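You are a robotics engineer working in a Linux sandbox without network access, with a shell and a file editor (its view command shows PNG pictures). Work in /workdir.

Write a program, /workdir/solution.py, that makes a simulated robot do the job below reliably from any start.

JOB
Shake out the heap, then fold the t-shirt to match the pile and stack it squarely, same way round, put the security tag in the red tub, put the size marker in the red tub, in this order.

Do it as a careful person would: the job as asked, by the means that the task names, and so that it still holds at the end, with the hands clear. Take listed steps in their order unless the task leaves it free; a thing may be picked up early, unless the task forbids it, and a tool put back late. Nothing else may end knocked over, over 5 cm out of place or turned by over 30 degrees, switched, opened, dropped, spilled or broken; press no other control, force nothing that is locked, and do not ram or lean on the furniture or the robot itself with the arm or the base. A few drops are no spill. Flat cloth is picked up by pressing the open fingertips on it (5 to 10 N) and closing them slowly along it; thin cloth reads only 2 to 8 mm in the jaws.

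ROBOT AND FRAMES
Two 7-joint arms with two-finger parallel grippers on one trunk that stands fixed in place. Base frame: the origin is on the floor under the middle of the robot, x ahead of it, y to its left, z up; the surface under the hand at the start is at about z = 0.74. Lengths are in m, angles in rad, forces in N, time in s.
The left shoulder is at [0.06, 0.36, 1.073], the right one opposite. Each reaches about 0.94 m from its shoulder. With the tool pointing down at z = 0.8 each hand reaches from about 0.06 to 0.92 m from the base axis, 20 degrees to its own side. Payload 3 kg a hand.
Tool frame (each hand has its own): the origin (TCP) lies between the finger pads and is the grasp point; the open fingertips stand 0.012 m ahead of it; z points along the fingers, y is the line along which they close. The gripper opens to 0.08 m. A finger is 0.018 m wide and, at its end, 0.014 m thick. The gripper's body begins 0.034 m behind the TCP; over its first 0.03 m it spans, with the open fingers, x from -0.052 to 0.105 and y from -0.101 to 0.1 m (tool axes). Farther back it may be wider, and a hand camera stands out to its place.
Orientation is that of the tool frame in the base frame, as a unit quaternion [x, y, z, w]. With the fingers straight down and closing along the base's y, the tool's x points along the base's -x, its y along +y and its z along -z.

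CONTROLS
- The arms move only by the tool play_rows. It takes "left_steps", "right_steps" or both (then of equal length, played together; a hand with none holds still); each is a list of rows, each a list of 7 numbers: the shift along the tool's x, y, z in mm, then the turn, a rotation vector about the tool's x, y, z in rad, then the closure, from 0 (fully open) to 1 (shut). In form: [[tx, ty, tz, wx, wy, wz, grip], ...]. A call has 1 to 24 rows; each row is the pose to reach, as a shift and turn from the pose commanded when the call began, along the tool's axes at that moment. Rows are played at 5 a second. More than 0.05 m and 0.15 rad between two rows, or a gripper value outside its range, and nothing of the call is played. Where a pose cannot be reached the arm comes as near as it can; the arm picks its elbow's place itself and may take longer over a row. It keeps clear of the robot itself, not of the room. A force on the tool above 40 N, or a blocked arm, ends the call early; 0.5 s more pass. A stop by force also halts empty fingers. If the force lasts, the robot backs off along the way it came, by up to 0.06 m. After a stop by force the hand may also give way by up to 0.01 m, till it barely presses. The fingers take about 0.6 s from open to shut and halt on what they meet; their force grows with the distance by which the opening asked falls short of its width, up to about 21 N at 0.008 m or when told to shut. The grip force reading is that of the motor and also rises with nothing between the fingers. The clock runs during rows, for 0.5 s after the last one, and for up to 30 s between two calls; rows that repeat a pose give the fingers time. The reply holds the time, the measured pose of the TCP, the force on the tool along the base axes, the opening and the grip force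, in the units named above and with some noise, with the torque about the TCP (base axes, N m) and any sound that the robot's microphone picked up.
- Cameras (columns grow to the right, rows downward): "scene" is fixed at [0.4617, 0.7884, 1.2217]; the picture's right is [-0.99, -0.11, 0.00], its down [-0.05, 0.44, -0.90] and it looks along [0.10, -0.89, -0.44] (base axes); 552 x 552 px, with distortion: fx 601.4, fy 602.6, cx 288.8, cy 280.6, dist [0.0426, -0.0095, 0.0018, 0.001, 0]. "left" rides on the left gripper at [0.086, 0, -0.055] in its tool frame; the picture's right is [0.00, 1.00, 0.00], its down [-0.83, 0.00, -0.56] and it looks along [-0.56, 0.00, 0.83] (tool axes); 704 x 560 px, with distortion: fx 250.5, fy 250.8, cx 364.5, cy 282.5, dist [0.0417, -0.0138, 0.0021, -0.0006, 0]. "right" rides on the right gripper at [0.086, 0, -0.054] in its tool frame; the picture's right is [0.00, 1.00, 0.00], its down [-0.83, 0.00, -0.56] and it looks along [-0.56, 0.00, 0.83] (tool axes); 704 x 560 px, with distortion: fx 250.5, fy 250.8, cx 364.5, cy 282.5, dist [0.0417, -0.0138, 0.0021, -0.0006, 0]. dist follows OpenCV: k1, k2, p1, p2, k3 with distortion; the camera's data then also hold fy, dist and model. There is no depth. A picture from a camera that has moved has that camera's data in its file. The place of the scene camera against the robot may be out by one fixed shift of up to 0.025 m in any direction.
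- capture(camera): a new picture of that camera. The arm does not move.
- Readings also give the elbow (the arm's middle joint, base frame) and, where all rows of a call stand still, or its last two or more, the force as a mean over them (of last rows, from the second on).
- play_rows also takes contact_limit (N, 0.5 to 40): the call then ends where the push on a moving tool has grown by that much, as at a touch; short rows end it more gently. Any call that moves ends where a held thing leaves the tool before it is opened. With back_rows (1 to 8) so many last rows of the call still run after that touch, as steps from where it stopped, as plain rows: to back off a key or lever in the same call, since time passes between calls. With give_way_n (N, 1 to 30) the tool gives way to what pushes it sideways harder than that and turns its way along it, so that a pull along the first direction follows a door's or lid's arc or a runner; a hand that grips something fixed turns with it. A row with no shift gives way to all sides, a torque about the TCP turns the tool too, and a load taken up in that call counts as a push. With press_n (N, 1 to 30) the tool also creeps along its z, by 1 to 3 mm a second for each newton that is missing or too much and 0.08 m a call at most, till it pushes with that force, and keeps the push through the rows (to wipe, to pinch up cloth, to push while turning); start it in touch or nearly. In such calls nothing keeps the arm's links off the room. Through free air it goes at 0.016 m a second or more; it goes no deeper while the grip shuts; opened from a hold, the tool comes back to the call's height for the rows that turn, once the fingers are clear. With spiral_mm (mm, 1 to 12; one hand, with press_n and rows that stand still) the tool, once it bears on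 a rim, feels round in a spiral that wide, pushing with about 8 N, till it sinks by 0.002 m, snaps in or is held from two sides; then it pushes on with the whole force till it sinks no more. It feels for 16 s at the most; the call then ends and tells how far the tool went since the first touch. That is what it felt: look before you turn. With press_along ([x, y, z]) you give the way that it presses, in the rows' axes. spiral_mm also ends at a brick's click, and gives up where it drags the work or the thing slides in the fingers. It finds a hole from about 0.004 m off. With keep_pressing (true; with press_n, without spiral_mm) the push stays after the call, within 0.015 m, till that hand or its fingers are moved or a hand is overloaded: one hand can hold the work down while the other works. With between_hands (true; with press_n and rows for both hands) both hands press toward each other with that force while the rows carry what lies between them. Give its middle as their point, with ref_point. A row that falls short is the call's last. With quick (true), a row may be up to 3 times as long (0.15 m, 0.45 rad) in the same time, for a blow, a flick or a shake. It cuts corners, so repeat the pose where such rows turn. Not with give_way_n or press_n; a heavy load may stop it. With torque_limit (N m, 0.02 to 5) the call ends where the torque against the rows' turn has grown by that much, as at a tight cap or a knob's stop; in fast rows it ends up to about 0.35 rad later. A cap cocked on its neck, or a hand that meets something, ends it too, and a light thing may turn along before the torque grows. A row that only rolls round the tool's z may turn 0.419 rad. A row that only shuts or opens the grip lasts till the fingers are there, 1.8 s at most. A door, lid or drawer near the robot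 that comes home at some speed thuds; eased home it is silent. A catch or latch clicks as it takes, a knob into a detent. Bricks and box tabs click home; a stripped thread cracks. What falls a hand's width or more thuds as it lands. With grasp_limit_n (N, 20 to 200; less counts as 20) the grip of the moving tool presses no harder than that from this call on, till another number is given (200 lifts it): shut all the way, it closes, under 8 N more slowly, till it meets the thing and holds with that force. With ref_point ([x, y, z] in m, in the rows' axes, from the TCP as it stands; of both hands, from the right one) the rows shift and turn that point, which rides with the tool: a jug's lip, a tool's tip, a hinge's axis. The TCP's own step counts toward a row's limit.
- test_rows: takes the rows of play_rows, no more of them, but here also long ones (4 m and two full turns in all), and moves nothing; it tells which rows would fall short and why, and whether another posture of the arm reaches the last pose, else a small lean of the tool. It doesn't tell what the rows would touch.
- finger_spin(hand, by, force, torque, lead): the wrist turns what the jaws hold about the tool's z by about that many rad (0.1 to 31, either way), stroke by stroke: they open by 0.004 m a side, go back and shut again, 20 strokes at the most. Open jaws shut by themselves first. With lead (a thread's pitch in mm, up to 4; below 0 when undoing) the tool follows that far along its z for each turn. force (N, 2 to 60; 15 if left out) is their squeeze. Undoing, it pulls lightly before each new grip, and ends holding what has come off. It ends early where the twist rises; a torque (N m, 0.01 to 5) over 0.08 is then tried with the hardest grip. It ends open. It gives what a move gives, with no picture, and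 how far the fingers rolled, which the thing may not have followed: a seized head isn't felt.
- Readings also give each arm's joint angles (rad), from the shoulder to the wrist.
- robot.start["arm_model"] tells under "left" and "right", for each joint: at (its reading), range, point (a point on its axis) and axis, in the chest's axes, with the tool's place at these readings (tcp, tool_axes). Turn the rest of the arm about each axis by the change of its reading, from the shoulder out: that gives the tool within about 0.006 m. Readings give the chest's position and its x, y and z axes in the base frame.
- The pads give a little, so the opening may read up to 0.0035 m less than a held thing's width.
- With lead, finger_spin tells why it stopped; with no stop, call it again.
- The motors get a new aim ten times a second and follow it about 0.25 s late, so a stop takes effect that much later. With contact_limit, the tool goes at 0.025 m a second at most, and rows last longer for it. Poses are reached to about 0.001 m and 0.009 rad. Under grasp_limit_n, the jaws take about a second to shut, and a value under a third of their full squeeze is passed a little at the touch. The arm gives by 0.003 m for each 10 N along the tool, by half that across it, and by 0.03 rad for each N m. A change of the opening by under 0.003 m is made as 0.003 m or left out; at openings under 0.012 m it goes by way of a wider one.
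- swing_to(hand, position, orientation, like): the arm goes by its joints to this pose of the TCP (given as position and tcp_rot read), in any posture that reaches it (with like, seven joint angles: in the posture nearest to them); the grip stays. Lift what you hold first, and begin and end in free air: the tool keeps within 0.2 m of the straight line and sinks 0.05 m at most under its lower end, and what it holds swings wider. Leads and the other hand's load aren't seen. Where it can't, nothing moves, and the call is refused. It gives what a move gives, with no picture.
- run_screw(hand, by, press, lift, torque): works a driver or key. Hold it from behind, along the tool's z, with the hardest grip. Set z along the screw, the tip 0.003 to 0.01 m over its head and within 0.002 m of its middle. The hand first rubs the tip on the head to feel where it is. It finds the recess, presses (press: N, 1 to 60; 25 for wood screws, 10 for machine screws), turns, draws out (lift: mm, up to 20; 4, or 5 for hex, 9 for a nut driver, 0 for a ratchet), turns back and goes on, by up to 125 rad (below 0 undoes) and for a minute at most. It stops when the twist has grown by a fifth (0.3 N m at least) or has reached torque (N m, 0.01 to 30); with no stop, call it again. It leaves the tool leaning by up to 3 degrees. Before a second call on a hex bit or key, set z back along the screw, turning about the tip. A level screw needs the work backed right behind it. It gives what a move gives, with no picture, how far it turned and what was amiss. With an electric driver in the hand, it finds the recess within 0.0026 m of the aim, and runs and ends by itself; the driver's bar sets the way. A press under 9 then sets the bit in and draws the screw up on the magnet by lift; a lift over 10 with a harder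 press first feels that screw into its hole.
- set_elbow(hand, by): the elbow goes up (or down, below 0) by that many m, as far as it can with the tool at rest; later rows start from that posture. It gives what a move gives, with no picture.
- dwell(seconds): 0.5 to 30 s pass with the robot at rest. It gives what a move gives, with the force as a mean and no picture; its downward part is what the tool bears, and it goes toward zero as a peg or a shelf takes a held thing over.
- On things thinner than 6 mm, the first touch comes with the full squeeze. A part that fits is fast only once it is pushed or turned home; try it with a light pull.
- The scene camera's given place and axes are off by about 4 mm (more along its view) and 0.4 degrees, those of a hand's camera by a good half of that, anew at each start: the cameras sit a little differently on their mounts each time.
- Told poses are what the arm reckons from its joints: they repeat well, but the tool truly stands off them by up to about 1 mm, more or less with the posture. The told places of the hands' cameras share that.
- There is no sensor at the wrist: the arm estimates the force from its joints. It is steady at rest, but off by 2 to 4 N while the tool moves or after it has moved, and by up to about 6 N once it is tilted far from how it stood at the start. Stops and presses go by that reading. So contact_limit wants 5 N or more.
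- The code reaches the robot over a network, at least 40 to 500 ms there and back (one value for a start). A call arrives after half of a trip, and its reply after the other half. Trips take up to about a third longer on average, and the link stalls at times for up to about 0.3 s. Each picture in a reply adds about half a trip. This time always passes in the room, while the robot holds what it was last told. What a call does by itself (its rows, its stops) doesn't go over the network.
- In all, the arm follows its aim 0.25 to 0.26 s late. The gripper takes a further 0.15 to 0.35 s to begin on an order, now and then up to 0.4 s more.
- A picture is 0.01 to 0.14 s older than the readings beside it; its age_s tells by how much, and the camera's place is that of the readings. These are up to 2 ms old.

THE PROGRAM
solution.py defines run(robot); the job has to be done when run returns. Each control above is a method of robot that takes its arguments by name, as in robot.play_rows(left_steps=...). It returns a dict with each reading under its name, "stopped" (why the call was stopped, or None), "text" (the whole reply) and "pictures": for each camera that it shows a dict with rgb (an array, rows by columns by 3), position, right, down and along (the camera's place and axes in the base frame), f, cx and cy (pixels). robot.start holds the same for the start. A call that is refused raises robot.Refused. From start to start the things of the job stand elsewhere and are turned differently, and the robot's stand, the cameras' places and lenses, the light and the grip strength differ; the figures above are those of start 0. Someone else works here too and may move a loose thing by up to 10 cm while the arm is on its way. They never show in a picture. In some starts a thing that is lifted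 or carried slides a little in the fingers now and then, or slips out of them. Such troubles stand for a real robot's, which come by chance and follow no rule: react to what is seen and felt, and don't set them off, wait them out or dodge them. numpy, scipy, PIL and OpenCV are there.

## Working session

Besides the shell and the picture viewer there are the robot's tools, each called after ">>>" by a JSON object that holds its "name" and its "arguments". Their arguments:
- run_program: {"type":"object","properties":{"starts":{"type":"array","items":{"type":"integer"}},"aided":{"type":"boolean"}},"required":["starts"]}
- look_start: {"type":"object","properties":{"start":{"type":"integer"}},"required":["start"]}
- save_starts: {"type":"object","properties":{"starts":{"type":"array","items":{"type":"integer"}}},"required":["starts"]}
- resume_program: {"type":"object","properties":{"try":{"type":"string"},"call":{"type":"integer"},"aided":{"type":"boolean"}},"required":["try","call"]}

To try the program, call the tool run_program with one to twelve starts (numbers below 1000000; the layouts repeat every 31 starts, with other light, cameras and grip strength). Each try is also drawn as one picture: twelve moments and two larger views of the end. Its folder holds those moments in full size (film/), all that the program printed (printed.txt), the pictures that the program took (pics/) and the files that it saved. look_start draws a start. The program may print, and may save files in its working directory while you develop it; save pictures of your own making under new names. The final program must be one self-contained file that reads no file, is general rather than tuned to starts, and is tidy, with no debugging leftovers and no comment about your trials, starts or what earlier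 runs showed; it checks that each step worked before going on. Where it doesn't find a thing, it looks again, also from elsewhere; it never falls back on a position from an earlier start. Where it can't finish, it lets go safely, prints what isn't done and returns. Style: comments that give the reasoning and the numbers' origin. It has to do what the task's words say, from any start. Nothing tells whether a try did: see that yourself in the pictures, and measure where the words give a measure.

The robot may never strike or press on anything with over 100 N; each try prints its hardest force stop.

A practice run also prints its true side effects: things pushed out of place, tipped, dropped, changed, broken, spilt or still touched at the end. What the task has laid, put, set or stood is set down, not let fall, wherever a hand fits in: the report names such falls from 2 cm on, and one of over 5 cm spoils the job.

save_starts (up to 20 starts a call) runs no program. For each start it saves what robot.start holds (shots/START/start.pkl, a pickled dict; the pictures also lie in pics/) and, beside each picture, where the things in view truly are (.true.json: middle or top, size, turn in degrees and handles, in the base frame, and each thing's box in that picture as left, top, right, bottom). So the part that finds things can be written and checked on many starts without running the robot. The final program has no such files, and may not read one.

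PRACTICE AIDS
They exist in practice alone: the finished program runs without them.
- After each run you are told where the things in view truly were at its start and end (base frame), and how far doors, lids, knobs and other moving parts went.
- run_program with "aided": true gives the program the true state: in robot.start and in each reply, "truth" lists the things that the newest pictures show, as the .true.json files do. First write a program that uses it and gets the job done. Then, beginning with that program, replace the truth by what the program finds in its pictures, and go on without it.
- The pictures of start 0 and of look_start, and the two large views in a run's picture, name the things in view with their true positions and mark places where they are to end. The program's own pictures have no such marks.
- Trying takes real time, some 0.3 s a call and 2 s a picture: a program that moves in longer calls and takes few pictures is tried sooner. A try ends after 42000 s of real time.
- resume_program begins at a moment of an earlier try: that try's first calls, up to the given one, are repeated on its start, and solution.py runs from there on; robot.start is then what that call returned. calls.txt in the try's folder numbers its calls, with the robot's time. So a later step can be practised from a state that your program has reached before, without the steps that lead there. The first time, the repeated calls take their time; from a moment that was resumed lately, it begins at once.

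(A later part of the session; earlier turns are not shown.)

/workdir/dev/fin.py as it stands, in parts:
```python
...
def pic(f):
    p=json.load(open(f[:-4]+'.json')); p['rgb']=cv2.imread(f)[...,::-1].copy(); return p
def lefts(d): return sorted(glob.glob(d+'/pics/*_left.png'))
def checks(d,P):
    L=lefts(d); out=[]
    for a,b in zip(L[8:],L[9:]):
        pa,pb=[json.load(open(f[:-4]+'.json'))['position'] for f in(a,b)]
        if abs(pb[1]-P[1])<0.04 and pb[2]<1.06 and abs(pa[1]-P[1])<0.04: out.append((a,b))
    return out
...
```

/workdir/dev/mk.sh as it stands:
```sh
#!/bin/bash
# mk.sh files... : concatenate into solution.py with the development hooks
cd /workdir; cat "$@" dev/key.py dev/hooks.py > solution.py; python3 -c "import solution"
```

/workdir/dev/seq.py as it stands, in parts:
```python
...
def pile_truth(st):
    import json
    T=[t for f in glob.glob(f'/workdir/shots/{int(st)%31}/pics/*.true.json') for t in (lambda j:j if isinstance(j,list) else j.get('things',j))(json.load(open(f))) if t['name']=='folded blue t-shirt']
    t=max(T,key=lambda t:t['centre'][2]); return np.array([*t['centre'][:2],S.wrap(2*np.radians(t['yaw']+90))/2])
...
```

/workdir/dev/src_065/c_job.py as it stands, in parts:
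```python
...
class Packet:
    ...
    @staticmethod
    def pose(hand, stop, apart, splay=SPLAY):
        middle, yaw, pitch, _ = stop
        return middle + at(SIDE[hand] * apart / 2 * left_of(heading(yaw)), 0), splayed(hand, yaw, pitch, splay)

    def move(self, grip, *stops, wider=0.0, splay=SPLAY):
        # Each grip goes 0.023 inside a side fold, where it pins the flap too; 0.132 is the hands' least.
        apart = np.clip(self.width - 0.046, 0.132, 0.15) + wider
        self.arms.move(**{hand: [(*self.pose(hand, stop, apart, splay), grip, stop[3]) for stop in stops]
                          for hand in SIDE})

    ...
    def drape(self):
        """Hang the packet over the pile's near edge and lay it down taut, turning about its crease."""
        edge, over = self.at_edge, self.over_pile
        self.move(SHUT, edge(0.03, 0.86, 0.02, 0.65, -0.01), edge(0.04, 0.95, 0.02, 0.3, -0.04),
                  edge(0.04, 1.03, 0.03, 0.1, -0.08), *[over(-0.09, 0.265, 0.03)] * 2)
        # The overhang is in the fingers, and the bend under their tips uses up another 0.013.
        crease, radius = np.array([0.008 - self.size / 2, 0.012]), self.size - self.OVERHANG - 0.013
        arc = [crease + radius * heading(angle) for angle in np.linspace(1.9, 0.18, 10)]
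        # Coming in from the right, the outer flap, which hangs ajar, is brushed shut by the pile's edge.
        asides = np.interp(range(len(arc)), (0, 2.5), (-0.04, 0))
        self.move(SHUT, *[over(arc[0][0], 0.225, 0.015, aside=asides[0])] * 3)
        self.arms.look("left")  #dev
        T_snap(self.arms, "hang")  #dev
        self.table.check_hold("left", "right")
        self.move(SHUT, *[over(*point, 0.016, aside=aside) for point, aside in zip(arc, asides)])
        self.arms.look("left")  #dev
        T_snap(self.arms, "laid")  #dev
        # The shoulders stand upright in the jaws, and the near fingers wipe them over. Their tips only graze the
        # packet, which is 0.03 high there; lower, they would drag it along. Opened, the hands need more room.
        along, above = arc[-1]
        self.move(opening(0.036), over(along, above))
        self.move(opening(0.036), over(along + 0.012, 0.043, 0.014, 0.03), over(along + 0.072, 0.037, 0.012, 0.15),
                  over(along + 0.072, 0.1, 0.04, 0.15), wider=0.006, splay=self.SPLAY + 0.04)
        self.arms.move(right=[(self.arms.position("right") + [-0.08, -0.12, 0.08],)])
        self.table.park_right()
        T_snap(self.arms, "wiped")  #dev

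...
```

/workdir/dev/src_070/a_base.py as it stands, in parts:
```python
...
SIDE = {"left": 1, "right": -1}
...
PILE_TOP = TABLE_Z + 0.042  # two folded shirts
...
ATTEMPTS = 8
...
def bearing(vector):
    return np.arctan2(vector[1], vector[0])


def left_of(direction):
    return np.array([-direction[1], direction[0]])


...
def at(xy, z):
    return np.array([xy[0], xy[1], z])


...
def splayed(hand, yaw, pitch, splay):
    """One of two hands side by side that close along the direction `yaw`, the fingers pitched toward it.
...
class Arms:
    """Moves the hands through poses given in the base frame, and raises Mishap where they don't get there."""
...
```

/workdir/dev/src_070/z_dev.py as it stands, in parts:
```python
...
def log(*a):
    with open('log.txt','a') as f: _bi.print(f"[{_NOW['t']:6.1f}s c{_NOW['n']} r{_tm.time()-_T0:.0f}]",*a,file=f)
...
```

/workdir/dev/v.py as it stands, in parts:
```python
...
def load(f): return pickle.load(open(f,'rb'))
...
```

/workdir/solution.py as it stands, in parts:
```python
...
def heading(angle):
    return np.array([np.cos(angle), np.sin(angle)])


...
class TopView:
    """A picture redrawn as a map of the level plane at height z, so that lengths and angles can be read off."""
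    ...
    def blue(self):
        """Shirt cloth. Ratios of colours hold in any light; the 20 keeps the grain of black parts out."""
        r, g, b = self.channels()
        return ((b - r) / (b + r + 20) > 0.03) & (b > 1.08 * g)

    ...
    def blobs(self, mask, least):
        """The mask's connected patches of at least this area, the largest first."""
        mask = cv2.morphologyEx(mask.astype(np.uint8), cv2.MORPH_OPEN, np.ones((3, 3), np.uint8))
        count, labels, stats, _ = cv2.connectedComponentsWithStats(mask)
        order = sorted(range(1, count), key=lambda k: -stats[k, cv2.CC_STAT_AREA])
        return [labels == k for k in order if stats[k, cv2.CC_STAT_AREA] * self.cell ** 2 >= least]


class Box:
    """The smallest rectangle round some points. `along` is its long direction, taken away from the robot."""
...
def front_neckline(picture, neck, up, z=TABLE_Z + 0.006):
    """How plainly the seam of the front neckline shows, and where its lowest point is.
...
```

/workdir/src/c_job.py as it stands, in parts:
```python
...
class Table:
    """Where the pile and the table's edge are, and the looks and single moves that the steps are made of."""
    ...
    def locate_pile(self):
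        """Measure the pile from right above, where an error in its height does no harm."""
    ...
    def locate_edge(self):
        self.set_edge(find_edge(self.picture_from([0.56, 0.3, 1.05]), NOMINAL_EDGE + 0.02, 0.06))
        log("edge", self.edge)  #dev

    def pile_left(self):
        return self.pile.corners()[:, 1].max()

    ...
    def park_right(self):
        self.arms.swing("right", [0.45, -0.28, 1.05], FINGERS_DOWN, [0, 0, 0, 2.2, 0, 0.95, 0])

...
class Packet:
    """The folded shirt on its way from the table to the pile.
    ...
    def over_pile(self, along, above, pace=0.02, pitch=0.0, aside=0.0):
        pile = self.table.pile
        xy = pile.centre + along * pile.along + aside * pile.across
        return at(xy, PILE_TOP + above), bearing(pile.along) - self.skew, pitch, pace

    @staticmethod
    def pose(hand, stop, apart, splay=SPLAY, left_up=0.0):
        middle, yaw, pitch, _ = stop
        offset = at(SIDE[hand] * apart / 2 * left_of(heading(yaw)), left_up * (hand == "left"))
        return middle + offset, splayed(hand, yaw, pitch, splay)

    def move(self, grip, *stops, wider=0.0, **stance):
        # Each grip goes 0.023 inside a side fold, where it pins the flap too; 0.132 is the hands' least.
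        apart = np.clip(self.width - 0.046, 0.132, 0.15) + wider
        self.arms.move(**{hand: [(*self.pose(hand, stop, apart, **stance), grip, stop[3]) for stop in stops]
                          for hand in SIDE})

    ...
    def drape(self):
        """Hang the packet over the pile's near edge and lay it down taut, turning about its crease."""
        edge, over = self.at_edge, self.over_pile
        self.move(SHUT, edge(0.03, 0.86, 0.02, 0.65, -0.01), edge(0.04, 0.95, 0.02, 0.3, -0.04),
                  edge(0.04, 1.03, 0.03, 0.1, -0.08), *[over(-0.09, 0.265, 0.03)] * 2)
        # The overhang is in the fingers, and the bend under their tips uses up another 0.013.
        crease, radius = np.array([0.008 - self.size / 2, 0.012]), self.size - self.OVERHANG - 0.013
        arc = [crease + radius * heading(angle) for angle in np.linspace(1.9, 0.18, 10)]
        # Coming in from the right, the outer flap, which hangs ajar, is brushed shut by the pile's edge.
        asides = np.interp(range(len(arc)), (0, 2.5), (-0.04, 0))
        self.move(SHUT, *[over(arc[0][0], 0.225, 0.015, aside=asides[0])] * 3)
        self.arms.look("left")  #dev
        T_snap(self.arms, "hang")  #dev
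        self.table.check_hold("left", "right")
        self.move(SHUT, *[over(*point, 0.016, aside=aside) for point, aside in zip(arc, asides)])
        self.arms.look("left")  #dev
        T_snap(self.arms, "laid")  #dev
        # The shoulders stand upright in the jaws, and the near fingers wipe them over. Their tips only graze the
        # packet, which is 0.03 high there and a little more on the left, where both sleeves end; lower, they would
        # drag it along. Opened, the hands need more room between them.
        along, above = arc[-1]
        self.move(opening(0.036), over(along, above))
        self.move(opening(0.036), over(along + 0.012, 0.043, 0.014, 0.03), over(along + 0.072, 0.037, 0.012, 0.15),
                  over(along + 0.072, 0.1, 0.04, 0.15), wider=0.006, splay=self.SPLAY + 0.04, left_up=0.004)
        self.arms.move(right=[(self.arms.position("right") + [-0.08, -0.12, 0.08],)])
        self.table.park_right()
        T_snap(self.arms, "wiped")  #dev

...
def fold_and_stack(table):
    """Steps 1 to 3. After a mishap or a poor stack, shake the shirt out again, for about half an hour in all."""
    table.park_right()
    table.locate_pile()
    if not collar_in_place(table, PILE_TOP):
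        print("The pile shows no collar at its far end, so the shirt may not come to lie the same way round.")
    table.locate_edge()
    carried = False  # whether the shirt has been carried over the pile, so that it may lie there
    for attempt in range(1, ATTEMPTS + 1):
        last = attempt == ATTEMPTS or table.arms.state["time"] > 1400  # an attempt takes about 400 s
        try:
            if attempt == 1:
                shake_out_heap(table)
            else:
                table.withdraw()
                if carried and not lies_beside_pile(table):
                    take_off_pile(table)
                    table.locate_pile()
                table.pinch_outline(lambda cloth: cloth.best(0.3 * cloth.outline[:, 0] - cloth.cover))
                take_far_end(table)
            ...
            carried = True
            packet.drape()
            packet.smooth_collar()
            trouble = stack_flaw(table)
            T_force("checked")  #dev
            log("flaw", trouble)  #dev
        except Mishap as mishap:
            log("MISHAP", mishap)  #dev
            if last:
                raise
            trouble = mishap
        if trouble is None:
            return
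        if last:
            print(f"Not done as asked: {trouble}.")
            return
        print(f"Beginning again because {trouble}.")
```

View /workdir/dev/o.png

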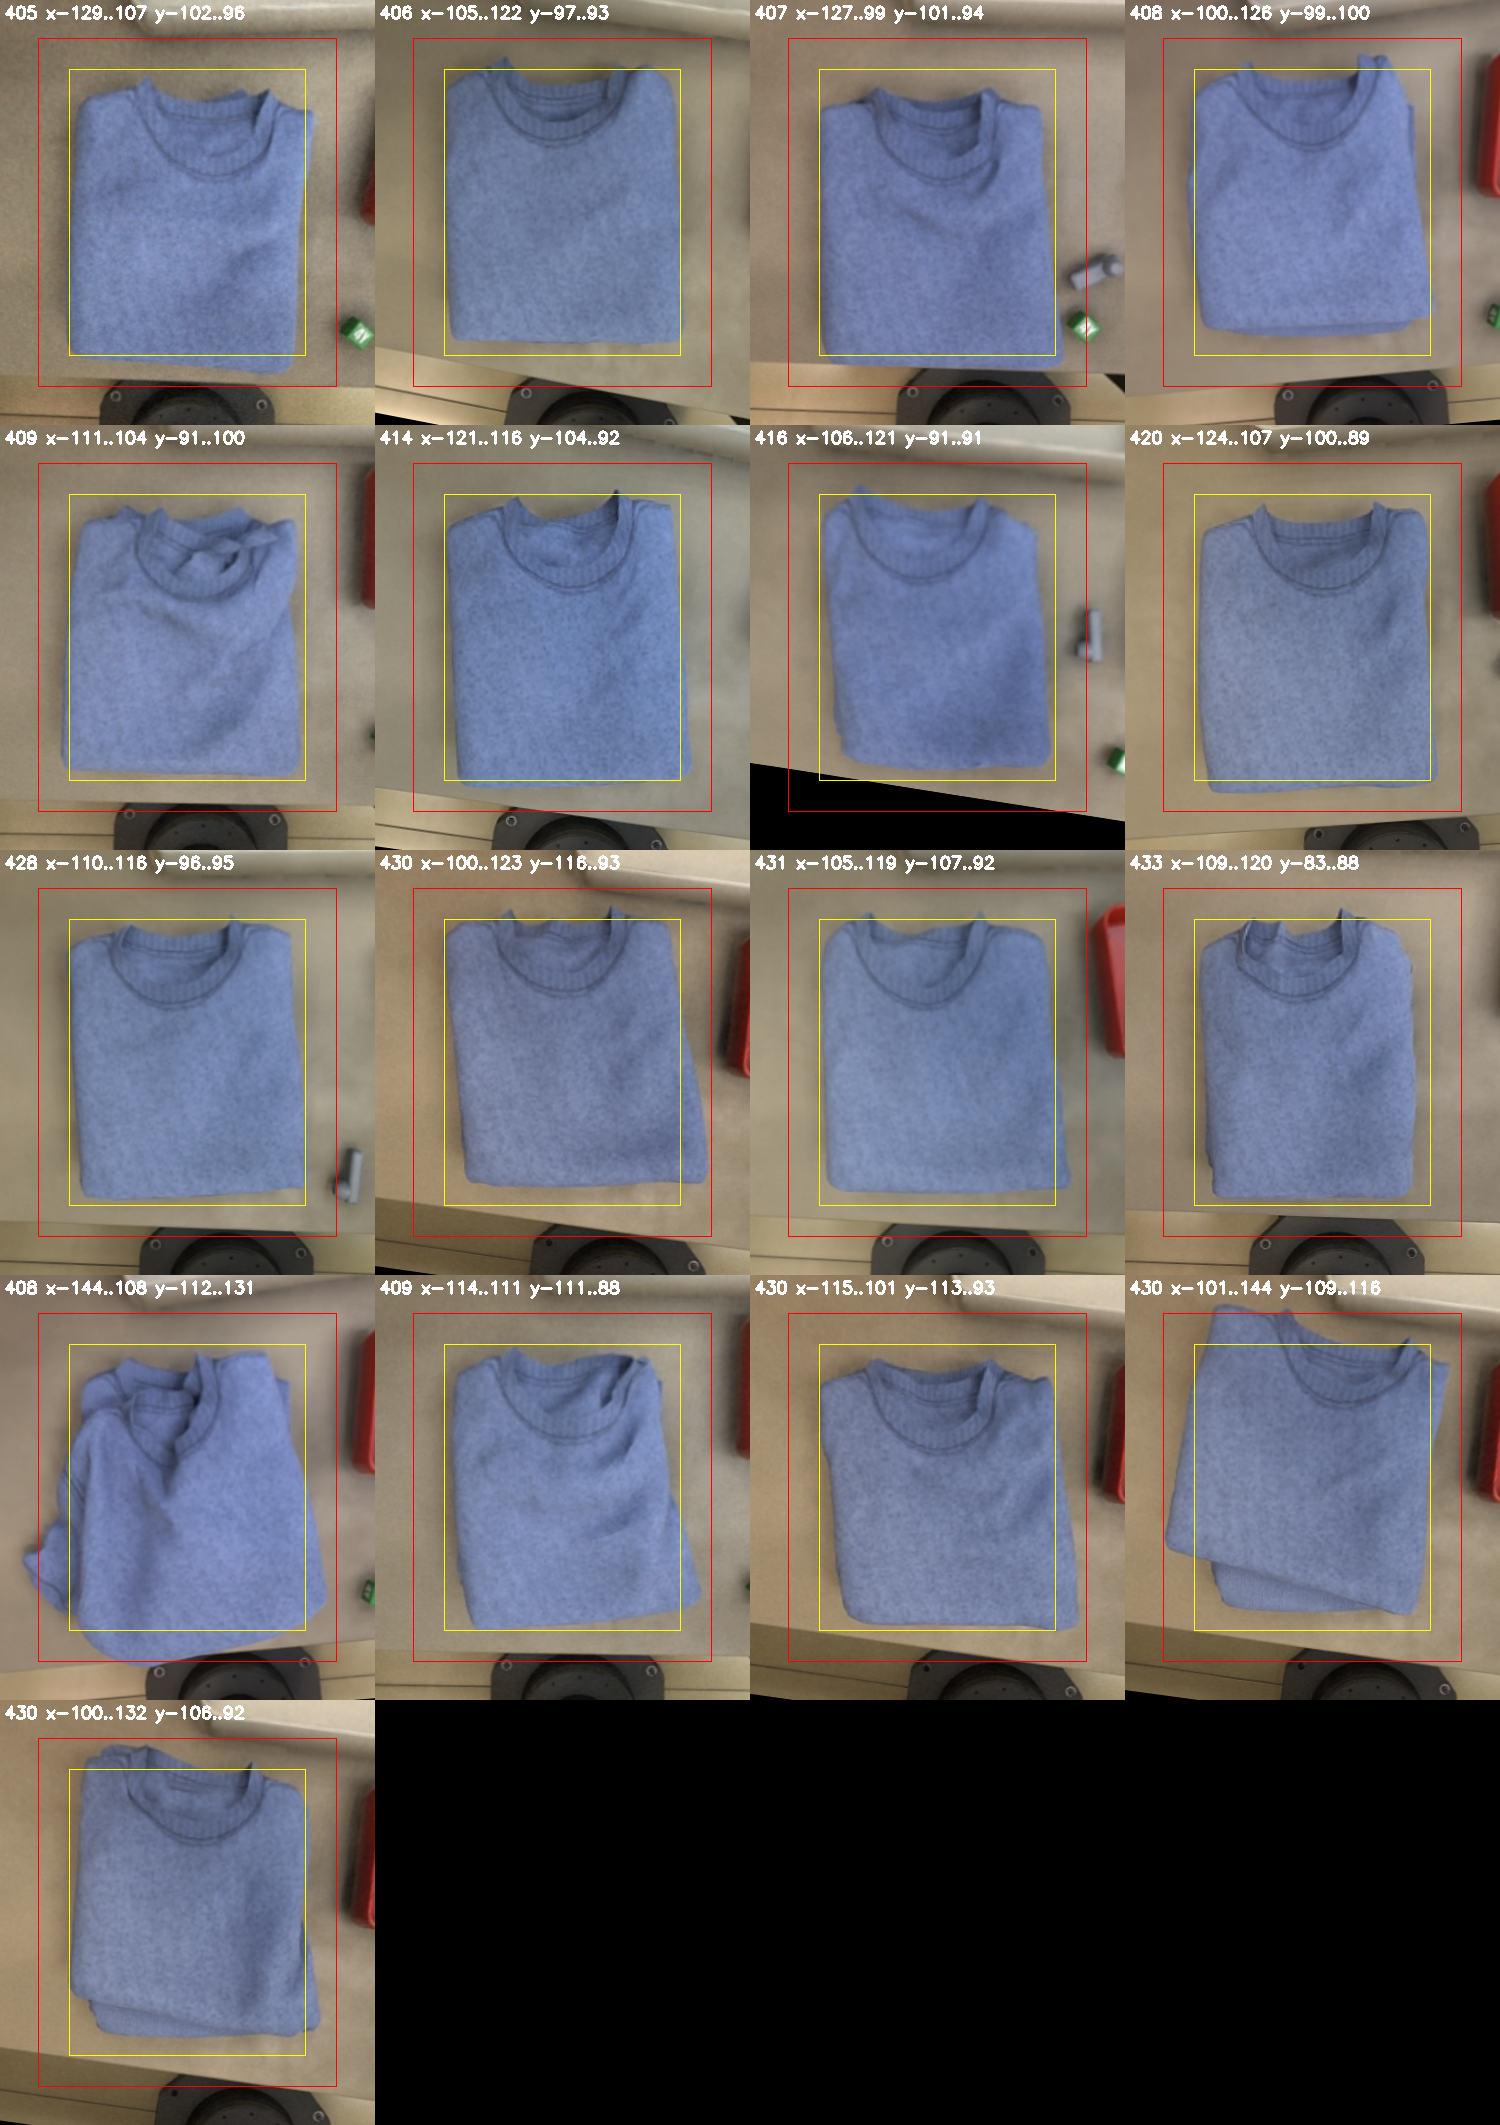

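```bash
cd /workdir/dev; cat > fin4.py <<'E'
from fin import *
for run in sys.argv[1].split(','):
  R=[]
  for d in sorted(glob.glob(f'/workdir/runs/{run}_start*')):
    st=d.split('start')[1]; P=pile_truth(st); L=lefts(d); pos=lambda f:json.load(open(f[:-4]+'.json'))['position']
    for a,b in checks(d,P):
        if pos(a)[2]<pos(b)[2]+0.05: continue
        v=S.TopView(pic(a),np.array(P[:2]),(0.19,0.17),S.PILE_TOP+0.013,0.001,P[2]); pts=v.xy[v.blobs(v.blue(),0.01)[0]]; q=(pts-P[:2])@v.axes.T*1000
        yr=lambda x:(q[abs(q[:,0]-x)<8,1].min(),q[abs(q[:,0]-x)<8,1].max())
        near=[q[abs(q[:,1]-y)<10,0].min() for y in(55,-55)]; far=[q[abs(q[:,1]-y)<5,0].max() for y in(72,-72)]
        al=S.heading(P[2]); fr,seam=S.front_neckline(pic(b),P[:2]+0.07*al,al,0.807); ast=(seam-P[:2]-0.042*al)@v.axes.T*1000
        box=S.Box(pts); fill=len(pts)*v.cell**2/(box.long*box.wide)
        r=[*yr(-80),*yr(0),*yr(60),*near,*far,*ast,box.long*1000,box.wide*1000,fill*100]; R.append(r)
        print(run,st,' '.join(f'{x:5.0f}' for x in r))
  print('        nearR nearL  midR  midL  farR  farL  nxL   nxR   fxL   fxR  seamx seamy long  wide  fill')
  print(run,'med',' '.join(f'{x:5.0f}' for x in np.median(R,0)))
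E
python3 fin4.py 065,070; grep -n "^TOLERANCE\|^ATTEMPTS\|^PILE_\|^STACK_TOP" ../solution.py; grep -n -A8 "def outside" ../solution.py; cat ../src/dry3.py; cat ../mk.sh ../final.sh
```

```text
065 405   -89    97   -93    94  -103    90  -121  -131    96    97   -11   -11   231   192    92
065 406   -98    90   -95    94   -92    93  -104  -106   115   118    14     5   230   193    91
065 407  -100    93   -91    93   -87    95  -124  -128    89    87   -16    -4   229   196    90
065 408  -114   126   -99   105   -84    86  -143  -128    93   101    22    25   250   239    78
065 408  -100    90   -89   100   -84    97  -100   -99   111   114    12    11   230   191    88
065 409  -112    82   -90    87   -81    88  -116  -107   101   105    -4     3   226   195    86
065 409   -92   101   -88    98   -90    92  -108  -113    96    94   -16    -6   218   193    92
065 414  -104    86   -99    89   -94    93  -123  -119   100   111    -3   -12   237   190    93
065 416   -92    81   -88    87   -82    92  -104  -106   119    94     4    13   235   177    88
065 420   -99    88   -95    90   -95    89  -126  -121    92   103    -4   -15   231   190    93
065 428   -98    86   -93    92   -86    95  -111  -106   102   110     5     4   224   185    94
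065 430  -113    78  -104    85   -97    94  -111  -112    92    89   -11     5   235   192    87
065 430   -89    78   -94   112  -106   102   -99  -102   146   118    25   -33   242   210    87
065 430  -108    78   -94    91   -99    87   -99   -99   130   107    16    -6   235   202    86
065 430  -118    78  -108    85   -95    91  -100   -99   113   116    14     5   233   196    89
065 431  -107    88   -99    91   -92    93  -105  -106   114   108     5    11   229   196    90
065 433   -81    84   -84    86   -81    90  -110  -110   103   104    11     9   233   172    92
        nearR nearL  midR  midL  farR  farL  nxL   nxR   fxL   fxR  seamx seamy long  wide  fill
065 med  -100    86   -94    91   -92    92  -110  -107   102   105     5     4   231   193    90
070 434   -83    97   -85    97   -87    95  -114  -117    98    89    -6    -1   219   183    94
070 438   -93    84   -82    93   -82   101  -123  -118    91    95    -6    14   226   183    92
070 439  -114    87  -100    95   -85    99  -108  -108   101   100    -5    20   219   204    88
070 439   -99    84   -93    90   -96    94  -122  -122    94    90   -10   -22   230   191    91
070 440   -83    92   -86    84   -87    82  -104  -110   118   104     7    -2   233   175    91
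070 440  -104   103   -89   106   -85   106  -125  -118    87   101    -5    21   229   208    89
070 440   -97    91   -86    95   -85   102  -119  -115    87    85    -2    19   229   188    90
070 442  -117    85  -107    92   -91    95  -115  -104    91   106    -7    20   219   207    88
070 442  -110    97  -101    96   -89    93  -118  -111    93    98     4    13   227   207    88
070 442  -115   109   -97   106   -88    97  -117  -103    89   111    14    -6   241   224    77
070 442  -115    80  -103    84   -89    87  -120  -119    92    88    -3     4   225   196    89
070 446   -95    82   -91   100   -85    95   -99   -99   139   124    35   -19   248   197    85
070 446  -114    86   -99    95   -85    98  -105   -99   102   114    12     2   228   198    87
070 446  -112   100   -97   101   -85   101  -102  -104   109   103     7    14   221   214    85
070 448  -111   101   -98   105   -85   107  -114  -110    97   101    -3    16   228   212    88
070 448  -104   101   -99   102   -92   108  -112  -118    99    92    -6     5   227   213    88
070 448   -98   108   -84   111   -81   102  -126  -113    90    96    -9    24   232   204    88
070 452  -110    89   -92    99   -86   105  -127  -122    88    85   -13     8   235   198    88
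070 453   -83   108   -84   106   -92   100  -113  -118   108   100    -2    -7   233   194    93
070 456   -85    94   -84    96   -83    96  -123  -125    96    99    -2    10   241   182    92
070 457  -103    79   -93    81   -87    91  -121  -117    88   103    -6    27   227   182    90
070 461   -98    99   -91   101   -91   104  -103  -107   106   115     5    -7   232   197    91
        nearR nearL  midR  midL  farR  farL  nxL   nxR   fxL   fxR  seamx seamy long  wide  fill
070 med  -103    93   -92    97   -86    99  -116  -114    95   100    -3     9   228   198    89
31:PILE_TOP = TABLE_Z + 0.042  # two folded shirts
32:STACK_TOP = PILE_TOP + 0.026  # a freshly folded one is loftier
41:PILE_WIDTH = 0.185  # the pile's shirts are this wide and about 0.225 long
49:TOLERANCE = 0.022  # the job allows the stack 0.025, and the hand cameras measure to about 0.003
51:ATTEMPTS = 8
368:    def outside(self, points):
369-        """How far points lie outside the rectangle; below 0 within it."""
370-        offset = points - self.centre
371-        return np.maximum(abs(offset @ self.along) - self.long / 2, abs(offset @ self.across) - self.wide / 2)
372-
373-
374-def find_pile(picture):
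375-    """The pile is as blue as the heap, but covers 0.04 square metres and fills its rectangle, as no heap does."""
376-    view = TopView(picture, np.array([0.62, 0.1]), (0.3, 0.45), PILE_TOP)
DRY=True; ATTEMPTS=8
def run(robot):
    t=Table(Arms(robot)); a=t.arms
    def step(name,f,*x):
        try: r=f(*x); log('ok',name,r); return True
        except Mishap as m: log('FAIL',name,m); print('FAIL',name,m)
    t.park_right(); t.locate_pile(); t.locate_edge()
    p=Packet(t); p.y=max(0.46, t.pile_left() + 0.125); p.skew=np.random.choice([-0.07,0.07]); p.size=0.228; p.width=0.17; log('y',round(p.y,3),p.skew,p.width)
    step('take',p.take) and step('drape',p.drape) and step('collar',p.smooth_collar) and step('flaw',stack_flaw,t)
    t.ready_right(1.0); t.move_right([0.54, 0.28, 0.93]); a.move(right=[(None,None,SHUT)]); step('withdraw',t.withdraw)
#!/bin/bash
# mk.sh [extra files] : development build
cd /workdir; (cat src/a_base.py src/b_vision.py src/c_job.py; [ -f src/d_small.py ] && cat src/d_small.py; echo; echo "DRY=False; ATTEMPTS=${ATTEMPTS:-2}; CAP=${CAP:-9999}; HARD=${HARD:-9999}; SMALL=${SMALL:-True}; ANYFACE=${ANYFACE:-False}; VARS=dict(${VARS:-[]})"; cat /dev/null "$@" src/z_dev.py) > solution.py; python3 -c "import solution"
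#!/bin/bash
# final build: one self-contained file without the #dev lines
cd /workdir; cat src/a_base.py src/b_vision.py src/c_job.py src/d_small.py | grep -v '#dev$' > solution.py
python3 -c "import solution"; awk 'length>120{print FILENAME": "FNR" too long"}' solution.py; grep -n "DRY\|ANYFACE\|SMALL\b\|T_[a-z]\|[^.]log(" solution.py; wc -l solution.py
python3 - <<'P'
import ast,builtins
t=ast.parse(open('/workdir/solution.py').read())
store={n.id for n in ast.walk(t) if isinstance(n,ast.Name) and not isinstance(n.ctx,ast.Load)}|{n.name for n in ast.walk(t) if isinstance(n,(ast.FunctionDef,ast.ClassDef,ast.ExceptHandler))}|{n.arg for n in ast.walk(t) if isinstance(n,ast.arg)}|{(a.asname or a.name) for n in ast.walk(t) if isinstance(n,(ast.Import,ast.ImportFrom)) for a in n.names}
load={n.id for n in ast.walk(t) if isinstance(n,ast.Name) and isinstance(n.ctx,ast.Load)}
attr={n.attr for n in ast.walk(t) if isinstance(n,ast.Attribute) and isinstance(n.ctx,ast.Load)}
print('undefined',load-store-set(dir(builtins))); print('unused',{s for s in store-load-attr if s}-{'_','run','__init__'})
P
```

```bash
cd /workdir; python3 - <<'E'
p='src/c_job.py'; s=open(p).read()
def rep(a,b):
    global s
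    assert s.count(a)==1,a
    s=s.replace(a,b)
rep('''        pile = self.table.pile
        xy = pile.centre + along * pile.along + aside * pile.across
        return at(xy, PILE_TOP + above), bearing(pile.along) - self.skew, pitch, pace
''','''        """The aim is turned against the lag of the crease, which comes in from the right: 0.008 over 0.2.

        The hands also keep a little to the right, as the outer flap spreads to the left, the more the shorter it is.
        """
        pile = self.table.pile
        yaw = bearing(pile.along) - 0.04
        aside -= np.interp(self.width, (0.17, 0.182), (0.001, 0.003))
        xy = pile.centre + along * heading(yaw) + aside * left_of(heading(yaw))
        return at(xy, PILE_TOP + above), yaw - self.skew, pitch, pace
''')
rep("splay=SPLAY, left_up=0.0):","splay=SPLAY):")
rep('''        offset = at(SIDE[hand] * apart / 2 * left_of(heading(yaw)), left_up * (hand == "left"))
        return middle + offset, splayed(hand, yaw, pitch, splay)
''','''        return middle + at(SIDE[hand] * apart / 2 * left_of(heading(yaw)), 0), splayed(hand, yaw, pitch, splay)
''')
rep("wider=0.0, **stance):","wider=0.0, splay=SPLAY):")
rep("apart, **stance), grip","apart, splay), grip")
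rep('''        # packet, which is 0.03 high there and a little more on the left, where both sleeves end; lower, they would
        # drag it along. Opened, the hands need more room between them.
''','''        # packet, which is 0.03 high there; lower, they would drag it along. Opened, the hands need more room.
''')
rep(", left_up=0.004)",")")
rep("shake the shirt out again, for about half an hour in all.","shake the shirt out again, for up to an hour in all.")
rep('''        last = attempt == ATTEMPTS or table.arms.state["time"] > 1400  # an attempt takes about 400 s
        try:
''','''        try:
''')
rep('''            if last:
                raise
            trouble = mishap
        if trouble is None:
            return
        if last:
            print(f"Not done as asked: {trouble}.")
            return
''','''            if attempt == ATTEMPTS or table.arms.state["time"] > 3000:  # an attempt takes up to 600 s
                raise
            print(f"Beginning again because {mishap}.")
            continue
        if trouble is None:
            return
        # A poor stack is better than a heap, so it is taken apart only while two more attempts are left.
        if attempt > ATTEMPTS - 2 or table.arms.state["time"] > 2400:
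            print(f"Not done as asked: {trouble}.")
            return
''')
open(p,'w').write(s)
E
sed -i 's/^ATTEMPTS = 8/ATTEMPTS = 12/' src/a_base.py; grep -n "ATTEMPTS" src/[a-d]_*.py; grep -n "across" src/b_vision.py | head; grep -n -A2 "^def left_of\|^def heading" src/a_base.py; ls -t src | head -12; ls -dt runs/06[5-9]* | head -20; for f in $(ls -t src/*.py | grep -v "[a-d]_\|dry\|z_dev" | head -2); do echo "## $f"; cat $f; done; cat src/z_dev.py | head -70
```

```text
src/a_base.py:51:ATTEMPTS = 12
src/c_job.py:768:    for attempt in range(1, ATTEMPTS + 1):
src/c_job.py:794:            if attempt == ATTEMPTS or table.arms.state["time"] > 3000:  # an attempt takes up to 600 s
src/c_job.py:801:        if attempt > ATTEMPTS - 2 or table.arms.state["time"] > 2400:
src/d_small.py:139:        for tries_left in range(ATTEMPTS, -1, -1):
62:        self.across = left_of(self.along)
67:                         + j * (self.wide / 2 + margin) * self.across for i in (-1, 1) for j in (-1, 1)])
72:        return np.maximum(abs(offset @ self.along) - self.long / 2, abs(offset @ self.across) - self.wide / 2)
229:    """The x of the table's front edge: the farthest line across the view along all of which the colour changes.
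65:def heading(angle):
66-    return np.array([np.cos(angle), np.sin(angle)])
67-
--
73:def left_of(direction):
74-    return np.array([-direction[1], direction[0]])
75-
a_base.py
c_job.py
collar2.py
collar.py
dry3.py
wipe.py
dry.py
d_small.py
dry2.py
b_vision.py
z_dev.py
x.py
runs/069_start58
runs/068_start44
runs/067_start226
runs/066_start226
runs/065_start430
runs/065_start408
runs/065_start409
runs/065_start428
runs/065_start420
runs/065_start405
runs/065_start416
runs/065_start407
runs/065_start406
runs/065_start433
runs/065_start431
runs/065_start414
## src/collar2.py


def run(robot):
    table = Table(Arms(robot)); arms = table.arms
    c, yaw = np.array(VARS['pile'][:2]), VARS['pile'][2]
    a, b = heading(yaw), left_of(heading(yaw))
    table.pile = Box(np.array([c + i * 0.106 * a + j * 0.0875 * b for i in (-1, 1) for j in (-1, 1)]))
    pk = Packet(table); pk.width = 0.175; pk.skew = 0.02
    def snap(txt):
        arms.look("left")
        t = _NOW['shirt']; loc = lambda q: [int(1000 * v) for v in ((q[:2] - c) @ a, (q[:2] - c) @ b, q[2] - PILE_TOP)]
        C = sorted((loc(np.array(q)) for q in t['corners'])); C = sorted(C[:2], key=lambda c: -c[1]) + sorted(C[2:], key=lambda c: -c[1])
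        print(txt, C, 'neck', loc(np.array(t['neck'])), 'top', round(t['top_z'] - PILE_TOP, 3))
    pk.smooth_collar(); snap('after'); table.picture_from(at(c + [0.07, 0], 1.07))
## src/collar.py


def run(robot):
    table = Table(Arms(robot)); arms = table.arms
    c, yaw = np.array(VARS['pile'][:2]), VARS['pile'][2]
    a, b = heading(yaw), left_of(heading(yaw))
    table.pile = Box(np.array([c + i * 0.106 * a + j * 0.0875 * b for i in (-1, 1) for j in (-1, 1)]))
    pk = Packet(table); pk.width = 0.175; pk.skew = 0.02
    def snap(txt):
        arms.look("left")
        t = _NOW['shirt']; loc = lambda q: [int(1000 * v) for v in ((q[:2] - c) @ a, (q[:2] - c) @ b, q[2] - PILE_TOP)]
        C = sorted((loc(np.array(q)) for q in t['corners'])); C = sorted(C[:2], key=lambda c: -c[1]) + sorted(C[2:], key=lambda c: -c[1])
        print(txt, C, 'neck', loc(np.array(t['neck'])), 'top', round(t['top_z'] - PILE_TOP, 3))
    snap('before')
    for path in VARS['paths']:
        x, z, y = path[0]; X, Z, Y = path[-1]
        stops = [pk.over_pile(x - 0.015, 0.09, 0.04, 0.15, y), pk.over_pile(x, z, 0.02, 0.15, y)]
        stops += [pk.over_pile(x, z, 0.012, 0.15, y) for x, z, y in path[1:]] + [pk.over_pile(X, 0.09, 0.04, 0.15, Y)]
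        arms.move(left=[(*pk.pose("left", stop, 0.01), opening(0.014), stop[3]) for stop in stops])
        snap('pass')
    table.home_left()
    table.picture_from(at(c + [0.07, 0], 1.07))


# ---- development hooks (not part of the final program) ----
import pickle as _pk, time as _tm, builtins as _bi
PILES={0: [0.577, 0.088], 1: [0.571, 0.076], 2: [0.576, 0.022], 3: [0.576, 0.174], 4: [0.567, 0.143], 5: [0.583, 0.071], 6: [0.582, 0.057], 7: [0.571, 0.037], 8: [0.588, 0.135], 9: [0.578, 0.186], 10: [0.557, 0.06], 11: [0.579, 0.122], 12: [0.569, 0.121], 13: [0.583, -0.065], 14: [0.582, -0.05], 15: [0.57, 0.149], 16: [0.571, 0.157], 17: [0.594, 0.162], 18: [0.586, 0.181], 19: [0.582, 0.079], 20: [0.587, 0.129], 21: [0.571, 0.152], 22: [0.58, 0.161], 23: [0.617, 0.004], 24: [0.562, 0.152], 25: [0.578, 0.12], 26: [0.58, 0.041], 27: [0.575, 0.213], 28: [0.577, 0.066], 29: [0.577, 0.168], 30: [0.563, 0.09]}
_T0=_tm.time(); _NOW={'t':0.0,'n':0,'truth':None,'shirt':None,'pile':None}
def log(*a):
    with open('log.txt','a') as f: _bi.print(f"[{_NOW['t']:6.1f}s c{_NOW['n']} r{_tm.time()-_T0:.0f}]",*a,file=f)
def _thing(name):
    t=[t for t in (_NOW['truth'] or []) if t['name']==name and 'centre' in t]
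    return max(t,key=lambda t:t['centre'][2]) if t else None
def T_pile():
    t=_thing('folded blue t-shirt'); return t and (t['centre'][:2],round(np.radians(t['yaw']+90),3))
def T_thing(n): t=_thing(n); return t and (t["centre"],t.get("yaw"))
def T_shirt(): return _NOW['shirt'] and _NOW['shirt']['centre']
def _C(): t=_NOW['shirt']; return np.array(t['own_corners']+[t['neck']])[:,:2]
def T_what(p):
    if not _NOW['shirt']: return '?'
    D=length(_C()-p); o=np.argsort(D)
    return '/'.join(f"{['h0','h1','s2','s3','n'][k]}:{int(D[k]*100)}" for k in o[:3] if k==o[0] or D[k]<0.08)
def T_face():
    if not _NOW['shirt']: return '?'
    C=_C(); v=C[4]-C[:2].mean(0); return ('h0-left' if left_of(v)@(C[0]-C[1])>0 else 'h0-right')+f" neck {C[4]}"
def VARIANT(job): v=VARS.get(_NOW.get('start'),3); return v if isinstance(v,int) else 3
def T_now(): return _NOW["t"]
def T_force(what):
    if VARS.get(_NOW.get('start'))==what:
        del VARS[_NOW['start']]; raise Mishap('forced '+what)
def T_cap():
    if _NOW['t']>CAP: raise RuntimeError('cap')
def T_snap(arms,txt):
    arms.look('scene'); t=_thing('blue t-shirt'); log(txt,t and {k:t[k] for k in (('own_corners','neck','corners','top_z') if txt=='end' else ('own_corners',))})
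def _which(start):
    t=[t for t in start.get('truth') or [] if t['name']=='folded blue t-shirt']
    if not t: return None
    c=max(t,key=lambda t:t['centre'][2])['centre'][:2]
    return min(PILES,key=lambda k:length(np.array(PILES[k])-c))
class _Spy:
    def __init__(s,robot): s._r=robot; s.start=robot.start; s.Refused=robot.Refused; s._k=0; _NOW['start']=_which(robot.start); _NOW['truth']=robot.start.get('truth'); _NOW['shirt']=_thing('blue t-shirt')
    def __getattr__(s,name):
        fn=getattr(s._r,name)
        def call(**kw):
            if _NOW['t']>HARD: raise RuntimeError('hard cap')
            r=fn(**kw); _NOW['t']=r.get('time',_NOW['t']); _NOW['n']+=1
            if name=='capture':
                s._k+=1; cam=kw['camera']; _NOW['truth']=r.get('truth'); t=_thing('blue t-shirt'); _NOW['shirt']=t or _NOW['shirt']
                _pk.dump(dict(r['pictures'][cam],truth=r.get('truth'),state={k:v for k,v in r.items() if k not in('pictures','truth','text')}),open(f'p{s._k:02d}_{cam}.pkl','wb'))
                log('picture',s._k,cam,*([f"open {t['lies_open']} top {t['top_z']}"] if t else []))
            elif name in('play_rows','swing_to'):
                o={k:v for k,v in kw.items() if not k.endswith('_steps') and k not in('press_along','orientation','like','position')}
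                with open('moves.txt','a') as f:
                    _bi.print(_NOW['n'],r['time'],o,*[f"| {h[0]} n{len(kw.get(h+'_steps',''))} {r[h+'_position']} gap {r[h+'_finger_gap']} F {r[h+'_contact_force']} q {r[h+'_joint angles']}" for h in('left','right') if h+'_steps' in kw or kw.get('hand')==h],file=f)
                    extra=[l for l in r['text'].split('\n') if not l.startswith(('left_','right_','time','chest')) and 'allow a turn' not in l]
                    if extra: _bi.print('     ',extra,file=f)
                if r['stopped']: log('STOP',r['stopped'][:110])
            return r
        return call
_run=run
def run(robot):
    import traceback
    open('t0.txt','w').write(_tm.ctime())
    try: _run(_Spy(robot))
    except Exception: log(traceback.format_exc()); _bi.print('EXC',traceback.format_exc()[-250:])
```

```bash
cd /workdir; sed -i 's/^ATTEMPTS = 12/ATTEMPTS = 10/' src/a_base.py; cat runs/068_start44/log.txt | grep -v picture | head -20; cat runs/069_start58/log.txt | grep -v picture | head -20; cd dev; python3 -c "
from fin import *
R=[]
for k in range(31):
    try: P=pile_truth(str(k)); R.append((round(P[2],3),k,round(P[0],3),round(P[1],3)))
    except Exception as e: print(k,e)
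print(sorted(R))"; cd ..; sed 's/np.random.choice(\[-0.07,0.07\])/0.07/' src/dry3.py > src/dry4.py; ./mk.sh src/dry4.py
```

```text
[   4.9s c5 r4] pile [ 0.579 -0.062] 0.111 0.214 0.177 ([0.583, -0.065], np.float64(0.105))
[   6.9s c7 r6] edge 0.41800000000000004
[   6.9s c7 r6] y 0.46 0.07 0.17
[  26.4s c15 r18] packet gaps 0.0 0.0
[  30.0s c17 r20] again left 0.0
[  33.9s c19 r22] again right 0.0
[  33.9s c19 r22] ok take None
[  43.7s c24 r29] hang {'own_corners': [[0.598, 0.285, 0.742], [0.653, 0.291, 0.741], [0.705, 0.191, 0.741], [0.609, 0.368, 0.741]]}
[  51.0s c27 r35] laid {'own_corners': [[0.598, 0.285, 0.742], [0.653, 0.291, 0.741], [0.705, 0.191, 0.741], [0.609, 0.368, 0.741]]}
[  61.2s c32 r41] wiped {'own_corners': [[0.598, 0.285, 0.742], [0.653, 0.291, 0.741], [0.705, 0.191, 0.741], [0.609, 0.368, 0.741]]}
[  61.2s c32 r41] ok drape None
[  71.3s c36 r48] seam 0.105 [0.    0.003]
[  84.5s c41 r56] seam 0.112 [-0.001 -0.001]
[  98.0s c46 r65] seam 0.097 [0.    0.002]
[ 111.1s c51 r73] seam 0.105 [0.001 0.012]
[ 111.1s c51 r73] ok collar None
[ 115.4s c55 r78] seam 0.111 [0.    0.002]
[ 118.7s c57 r81] ok flaw the shirt is not on the pile
[ 154.7s c72 r100] ok withdraw None
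[   4.9s c5 r5] pile [0.575 0.214] 0.151 0.212 0.177 ([0.575, 0.213], np.float64(0.14))
[   6.8s c7 r7] edge 0.42400000000000004
[   6.8s c7 r7] y 0.46 0.07 0.17
[  25.2s c15 r20] packet gaps 0.0 0.0
[  28.6s c17 r22] again left 0.0
[  32.2s c19 r24] again right 0.0
[  32.2s c19 r24] ok take None
[  39.2s c23 r30] hang {'own_corners': [[0.722, 0.476, 0.742], [0.666, 0.469, 0.741], [0.615, 0.569, 0.741], [0.711, 0.392, 0.741]]}
[  44.9s c26 r35] laid {'own_corners': [[0.722, 0.476, 0.742], [0.666, 0.469, 0.741], [0.615, 0.569, 0.741], [0.711, 0.392, 0.741]]}
[  54.0s c31 r41] wiped {'own_corners': [[0.722, 0.476, 0.742], [0.666, 0.469, 0.741], [0.615, 0.569, 0.741], [0.711, 0.392, 0.741]]}
[  54.0s c31 r41] ok drape None
[  62.2s c35 r47] seam 0.086 [0.001 0.001]
[  74.2s c40 r55] seam 0.085 [ 0.    -0.003]
[  87.0s c45 r63] seam 0.081 [0.001 0.005]
[  98.2s c50 r70] seam 0.08 [0.001 0.   ]
[  98.2s c50 r70] ok collar None
[ 100.7s c54 r74] seam 0.08 [0.001 0.005]
[ 102.4s c56 r76] ok flaw the shirt is not on the pile
[ 135.8s c71 r94] ok withdraw None
[(np.float64(-0.105), 1, np.float64(0.571), np.float64(0.076)), (np.float64(-0.105), 18, np.float64(0.586), np.float64(0.181)), (np.float64(-0.087), 5, np.float64(0.583), np.float64(0.071)), (np.float64(-0.07), 17, np.float64(0.594), np.float64(0.162)), (np.float64(-0.07), 23, np.float64(0.617), np.float64(0.004)), (np.float64(-0.052), 16, np.float64(0.571), np.float64(0.157)), (np.float64(-0.035), 24, np.float64(0.562), np.float64(0.152)), (np.float64(-0.017), 12, np.float64(0.569), np.float64(0.121)), (np.float64(-0.017), 21, np.float64(0.571), np.float64(0.152)), (np.float64(0.0), 19, np.float64(0.582), np.float64(0.079)), (np.float64(0.017), 6, np.float64(0.582), np.float64(0.057)), (np.float64(0.017), 10, np.float64(0.557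), np.float64(0.06)), (np.float64(0.017), 26, np.float64(0.58), np.float64(0.041)), (np.float64(0.035), 2, np.float64(0.576), np.float64(0.022)), (np.float64(0.035), 4, np.float64(0.567), np.float64(0.143)), (np.float64(0.035), 25, np.float64(0.578), np.float64(0.12)), (np.float64(0.035), 30, np.float64(0.563), np.float64(0.09)), (np.float64(0.052), 22, np.float64(0.58), np.float64(0.161)), (np.float64(0.052), 28, np.float64(0.577), np.float64(0.066)), (np.float64(0.052), 29, np.float64(0.577), np.float64(0.168)), (np.float64(0.07), 20, np.float64(0.587), np.float64(0.129)), (np.float64(0.087), 14, np.float64(0.582), np.float64(-0.05)), (np.float64(0.087), 15, np.float64(0.57), np.float64(0.149)), (np.float64(0.105), 9, np.float64(0.578), np.float64(0.186)), (np.float64(0.105), 13, np.float64(0.583), np.float64(-0.065)), (np.float64(0.14), 0, np.float64(0.577), np.float64(0.088)), (np.float64(0.14), 7, np.float64(0.571), np.float64(0.037)), (np.float64(0.14), 8, np.float64(0.588), np.float64(0.135)), (np.float64(0.14), 11, np.float64(0.579), np.float64(0.122)), (np.float64(0.14), 27, np.float64(0.575), np.float64(0.213)), (np.float64(0.192), 3, np.float64(0.576), np.float64(0.174))]
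```

```bash
cd /workdir; cat > src/dry4.py <<'E'
DRY=True; ATTEMPTS=8
def run(robot):
    t=Table(Arms(robot)); a=t.arms
    def step(name,f,*x):
        try: r=f(*x); log('ok',name,r); print('ok',name); return True
        except Mishap as m: log('FAIL',name,m); print('FAIL',name,m)
    t.park_right(); t.locate_pile(); t.locate_edge()
    c=t.pile.centre; u=heading(-0.19); t.pile=Box(np.array([c+i*0.106*u+j*0.0875*left_of(u) for i in(-1,1) for j in(-1,1)]))
    p=Packet(t); p.y=max(0.46, t.pile_left() + 0.125); p.skew=0.07; p.size=0.228; p.width=0.17; print('pile yaw',round(bearing(t.pile.along),3))
    step('take',p.take) and step('drape',p.drape) and step('collar',p.smooth_collar)
E
./mk.sh src/dry4.py
```

```text
(no output)
```

>>> {"name": "resume_program", "arguments": {"try": "064_start58", "call": 1, "aided": true}}

```text
start 58: the program ran to its end; ended at 100 s after 50 calls; force stops 0; side effects: none; picture: runs/071_start58/film.png
truly, at the start (base frame, m): blue t-shirt middle [0.651, 0.468, 0.77], its own corners (two of the hem, then the upper outer ends) [[0.722, 0.476, 0.742], [0.666, 0.469, 0.741], [0.615, 0.569, 0.741], [0.711, 0.392, 0.741]], the middle of its top edge [0.564, 0.494, 0.744], 20% lying open; security tag middle [0.518, -0.095, 0.749], turned -92.0 degrees; red tub top [0.647, 0.01, 0.743], turned -88.0 degrees; size marker middle [0.548, -0.036, 0.75], turned -142.0 degrees; folded blue t-shirt middle [0.575, 0.213, 0.771], turned -82.0 degrees; folded blue t-shirt middle [0.586, 0.224, 0.75], turned -84.0 degrees; lint sheet pack middle [0.615, -0.399, 0.807], turned -86.0 degrees; rim block pack middle [0.545, -0.399, 0.802], turned -85.0 degrees; display hook middle [0.735, -0.34, 0.807], turned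 -90.0 degrees; display hook middle [0.735, -0.4, 0.807], turned -90.0 degrees; lint sheet pack middle [0.545, -0.482, 0.807], turned -85.0 degrees; rim block pack middle [0.615, -0.482, 0.802], turned -94.0 degrees; red tub middle [0.647, 0.01, 0.762], turned -88.0 degrees; display hook middle [0.735, -0.46, 0.807], turned -90.0 degrees; clothes basket middle [0.858, 0.074, 0.765], turned -89.0 degrees
truly, at the end (base frame, m): blue t-shirt middle [0.651, 0.468, 0.77], its own corners (two of the hem, then the upper outer ends) [[0.722, 0.476, 0.742], [0.666, 0.469, 0.741], [0.615, 0.569, 0.741], [0.711, 0.392, 0.741]], the middle of its top edge [0.564, 0.494, 0.744], 20% lying open; security tag middle [0.518, -0.095, 0.749], turned -92.0 degrees; red tub top [0.647, 0.01, 0.743], turned -88.0 degrees; size marker middle [0.548, -0.036, 0.75], turned -142.0 degrees; folded blue t-shirt middle [0.575, 0.213, 0.771], turned -82.0 degrees; folded blue t-shirt middle [0.586, 0.224, 0.75], turned -84.0 degrees; red tub middle [0.647, 0.01, 0.762], turned -88.0 degrees; rim block pack middle [0.545, -0.399, 0.802], turned -85.0 degrees; clothes basket middle [0.858, 0.074, 0.765], turned -89.0 degrees; lint sheet pack middle [0.615, -0.399, 0.807], turned -86.0 degrees; lint sheet pack middle [0.545, -0.482, 0.807], turned -85.0 degrees; rim block pack middle [0.615, -0.482, 0.802], turned -94.0 degrees; display hook middle [0.735, -0.34, 0.807], turned -90.0 degrees; display hook middle [0.735, -0.4, 0.807], turned -90.0 degrees; display hook middle [0.735, -0.46, 0.807], turned -90.0 degrees
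pile yaw -0.19
ok take
ok drape
ok collar
```

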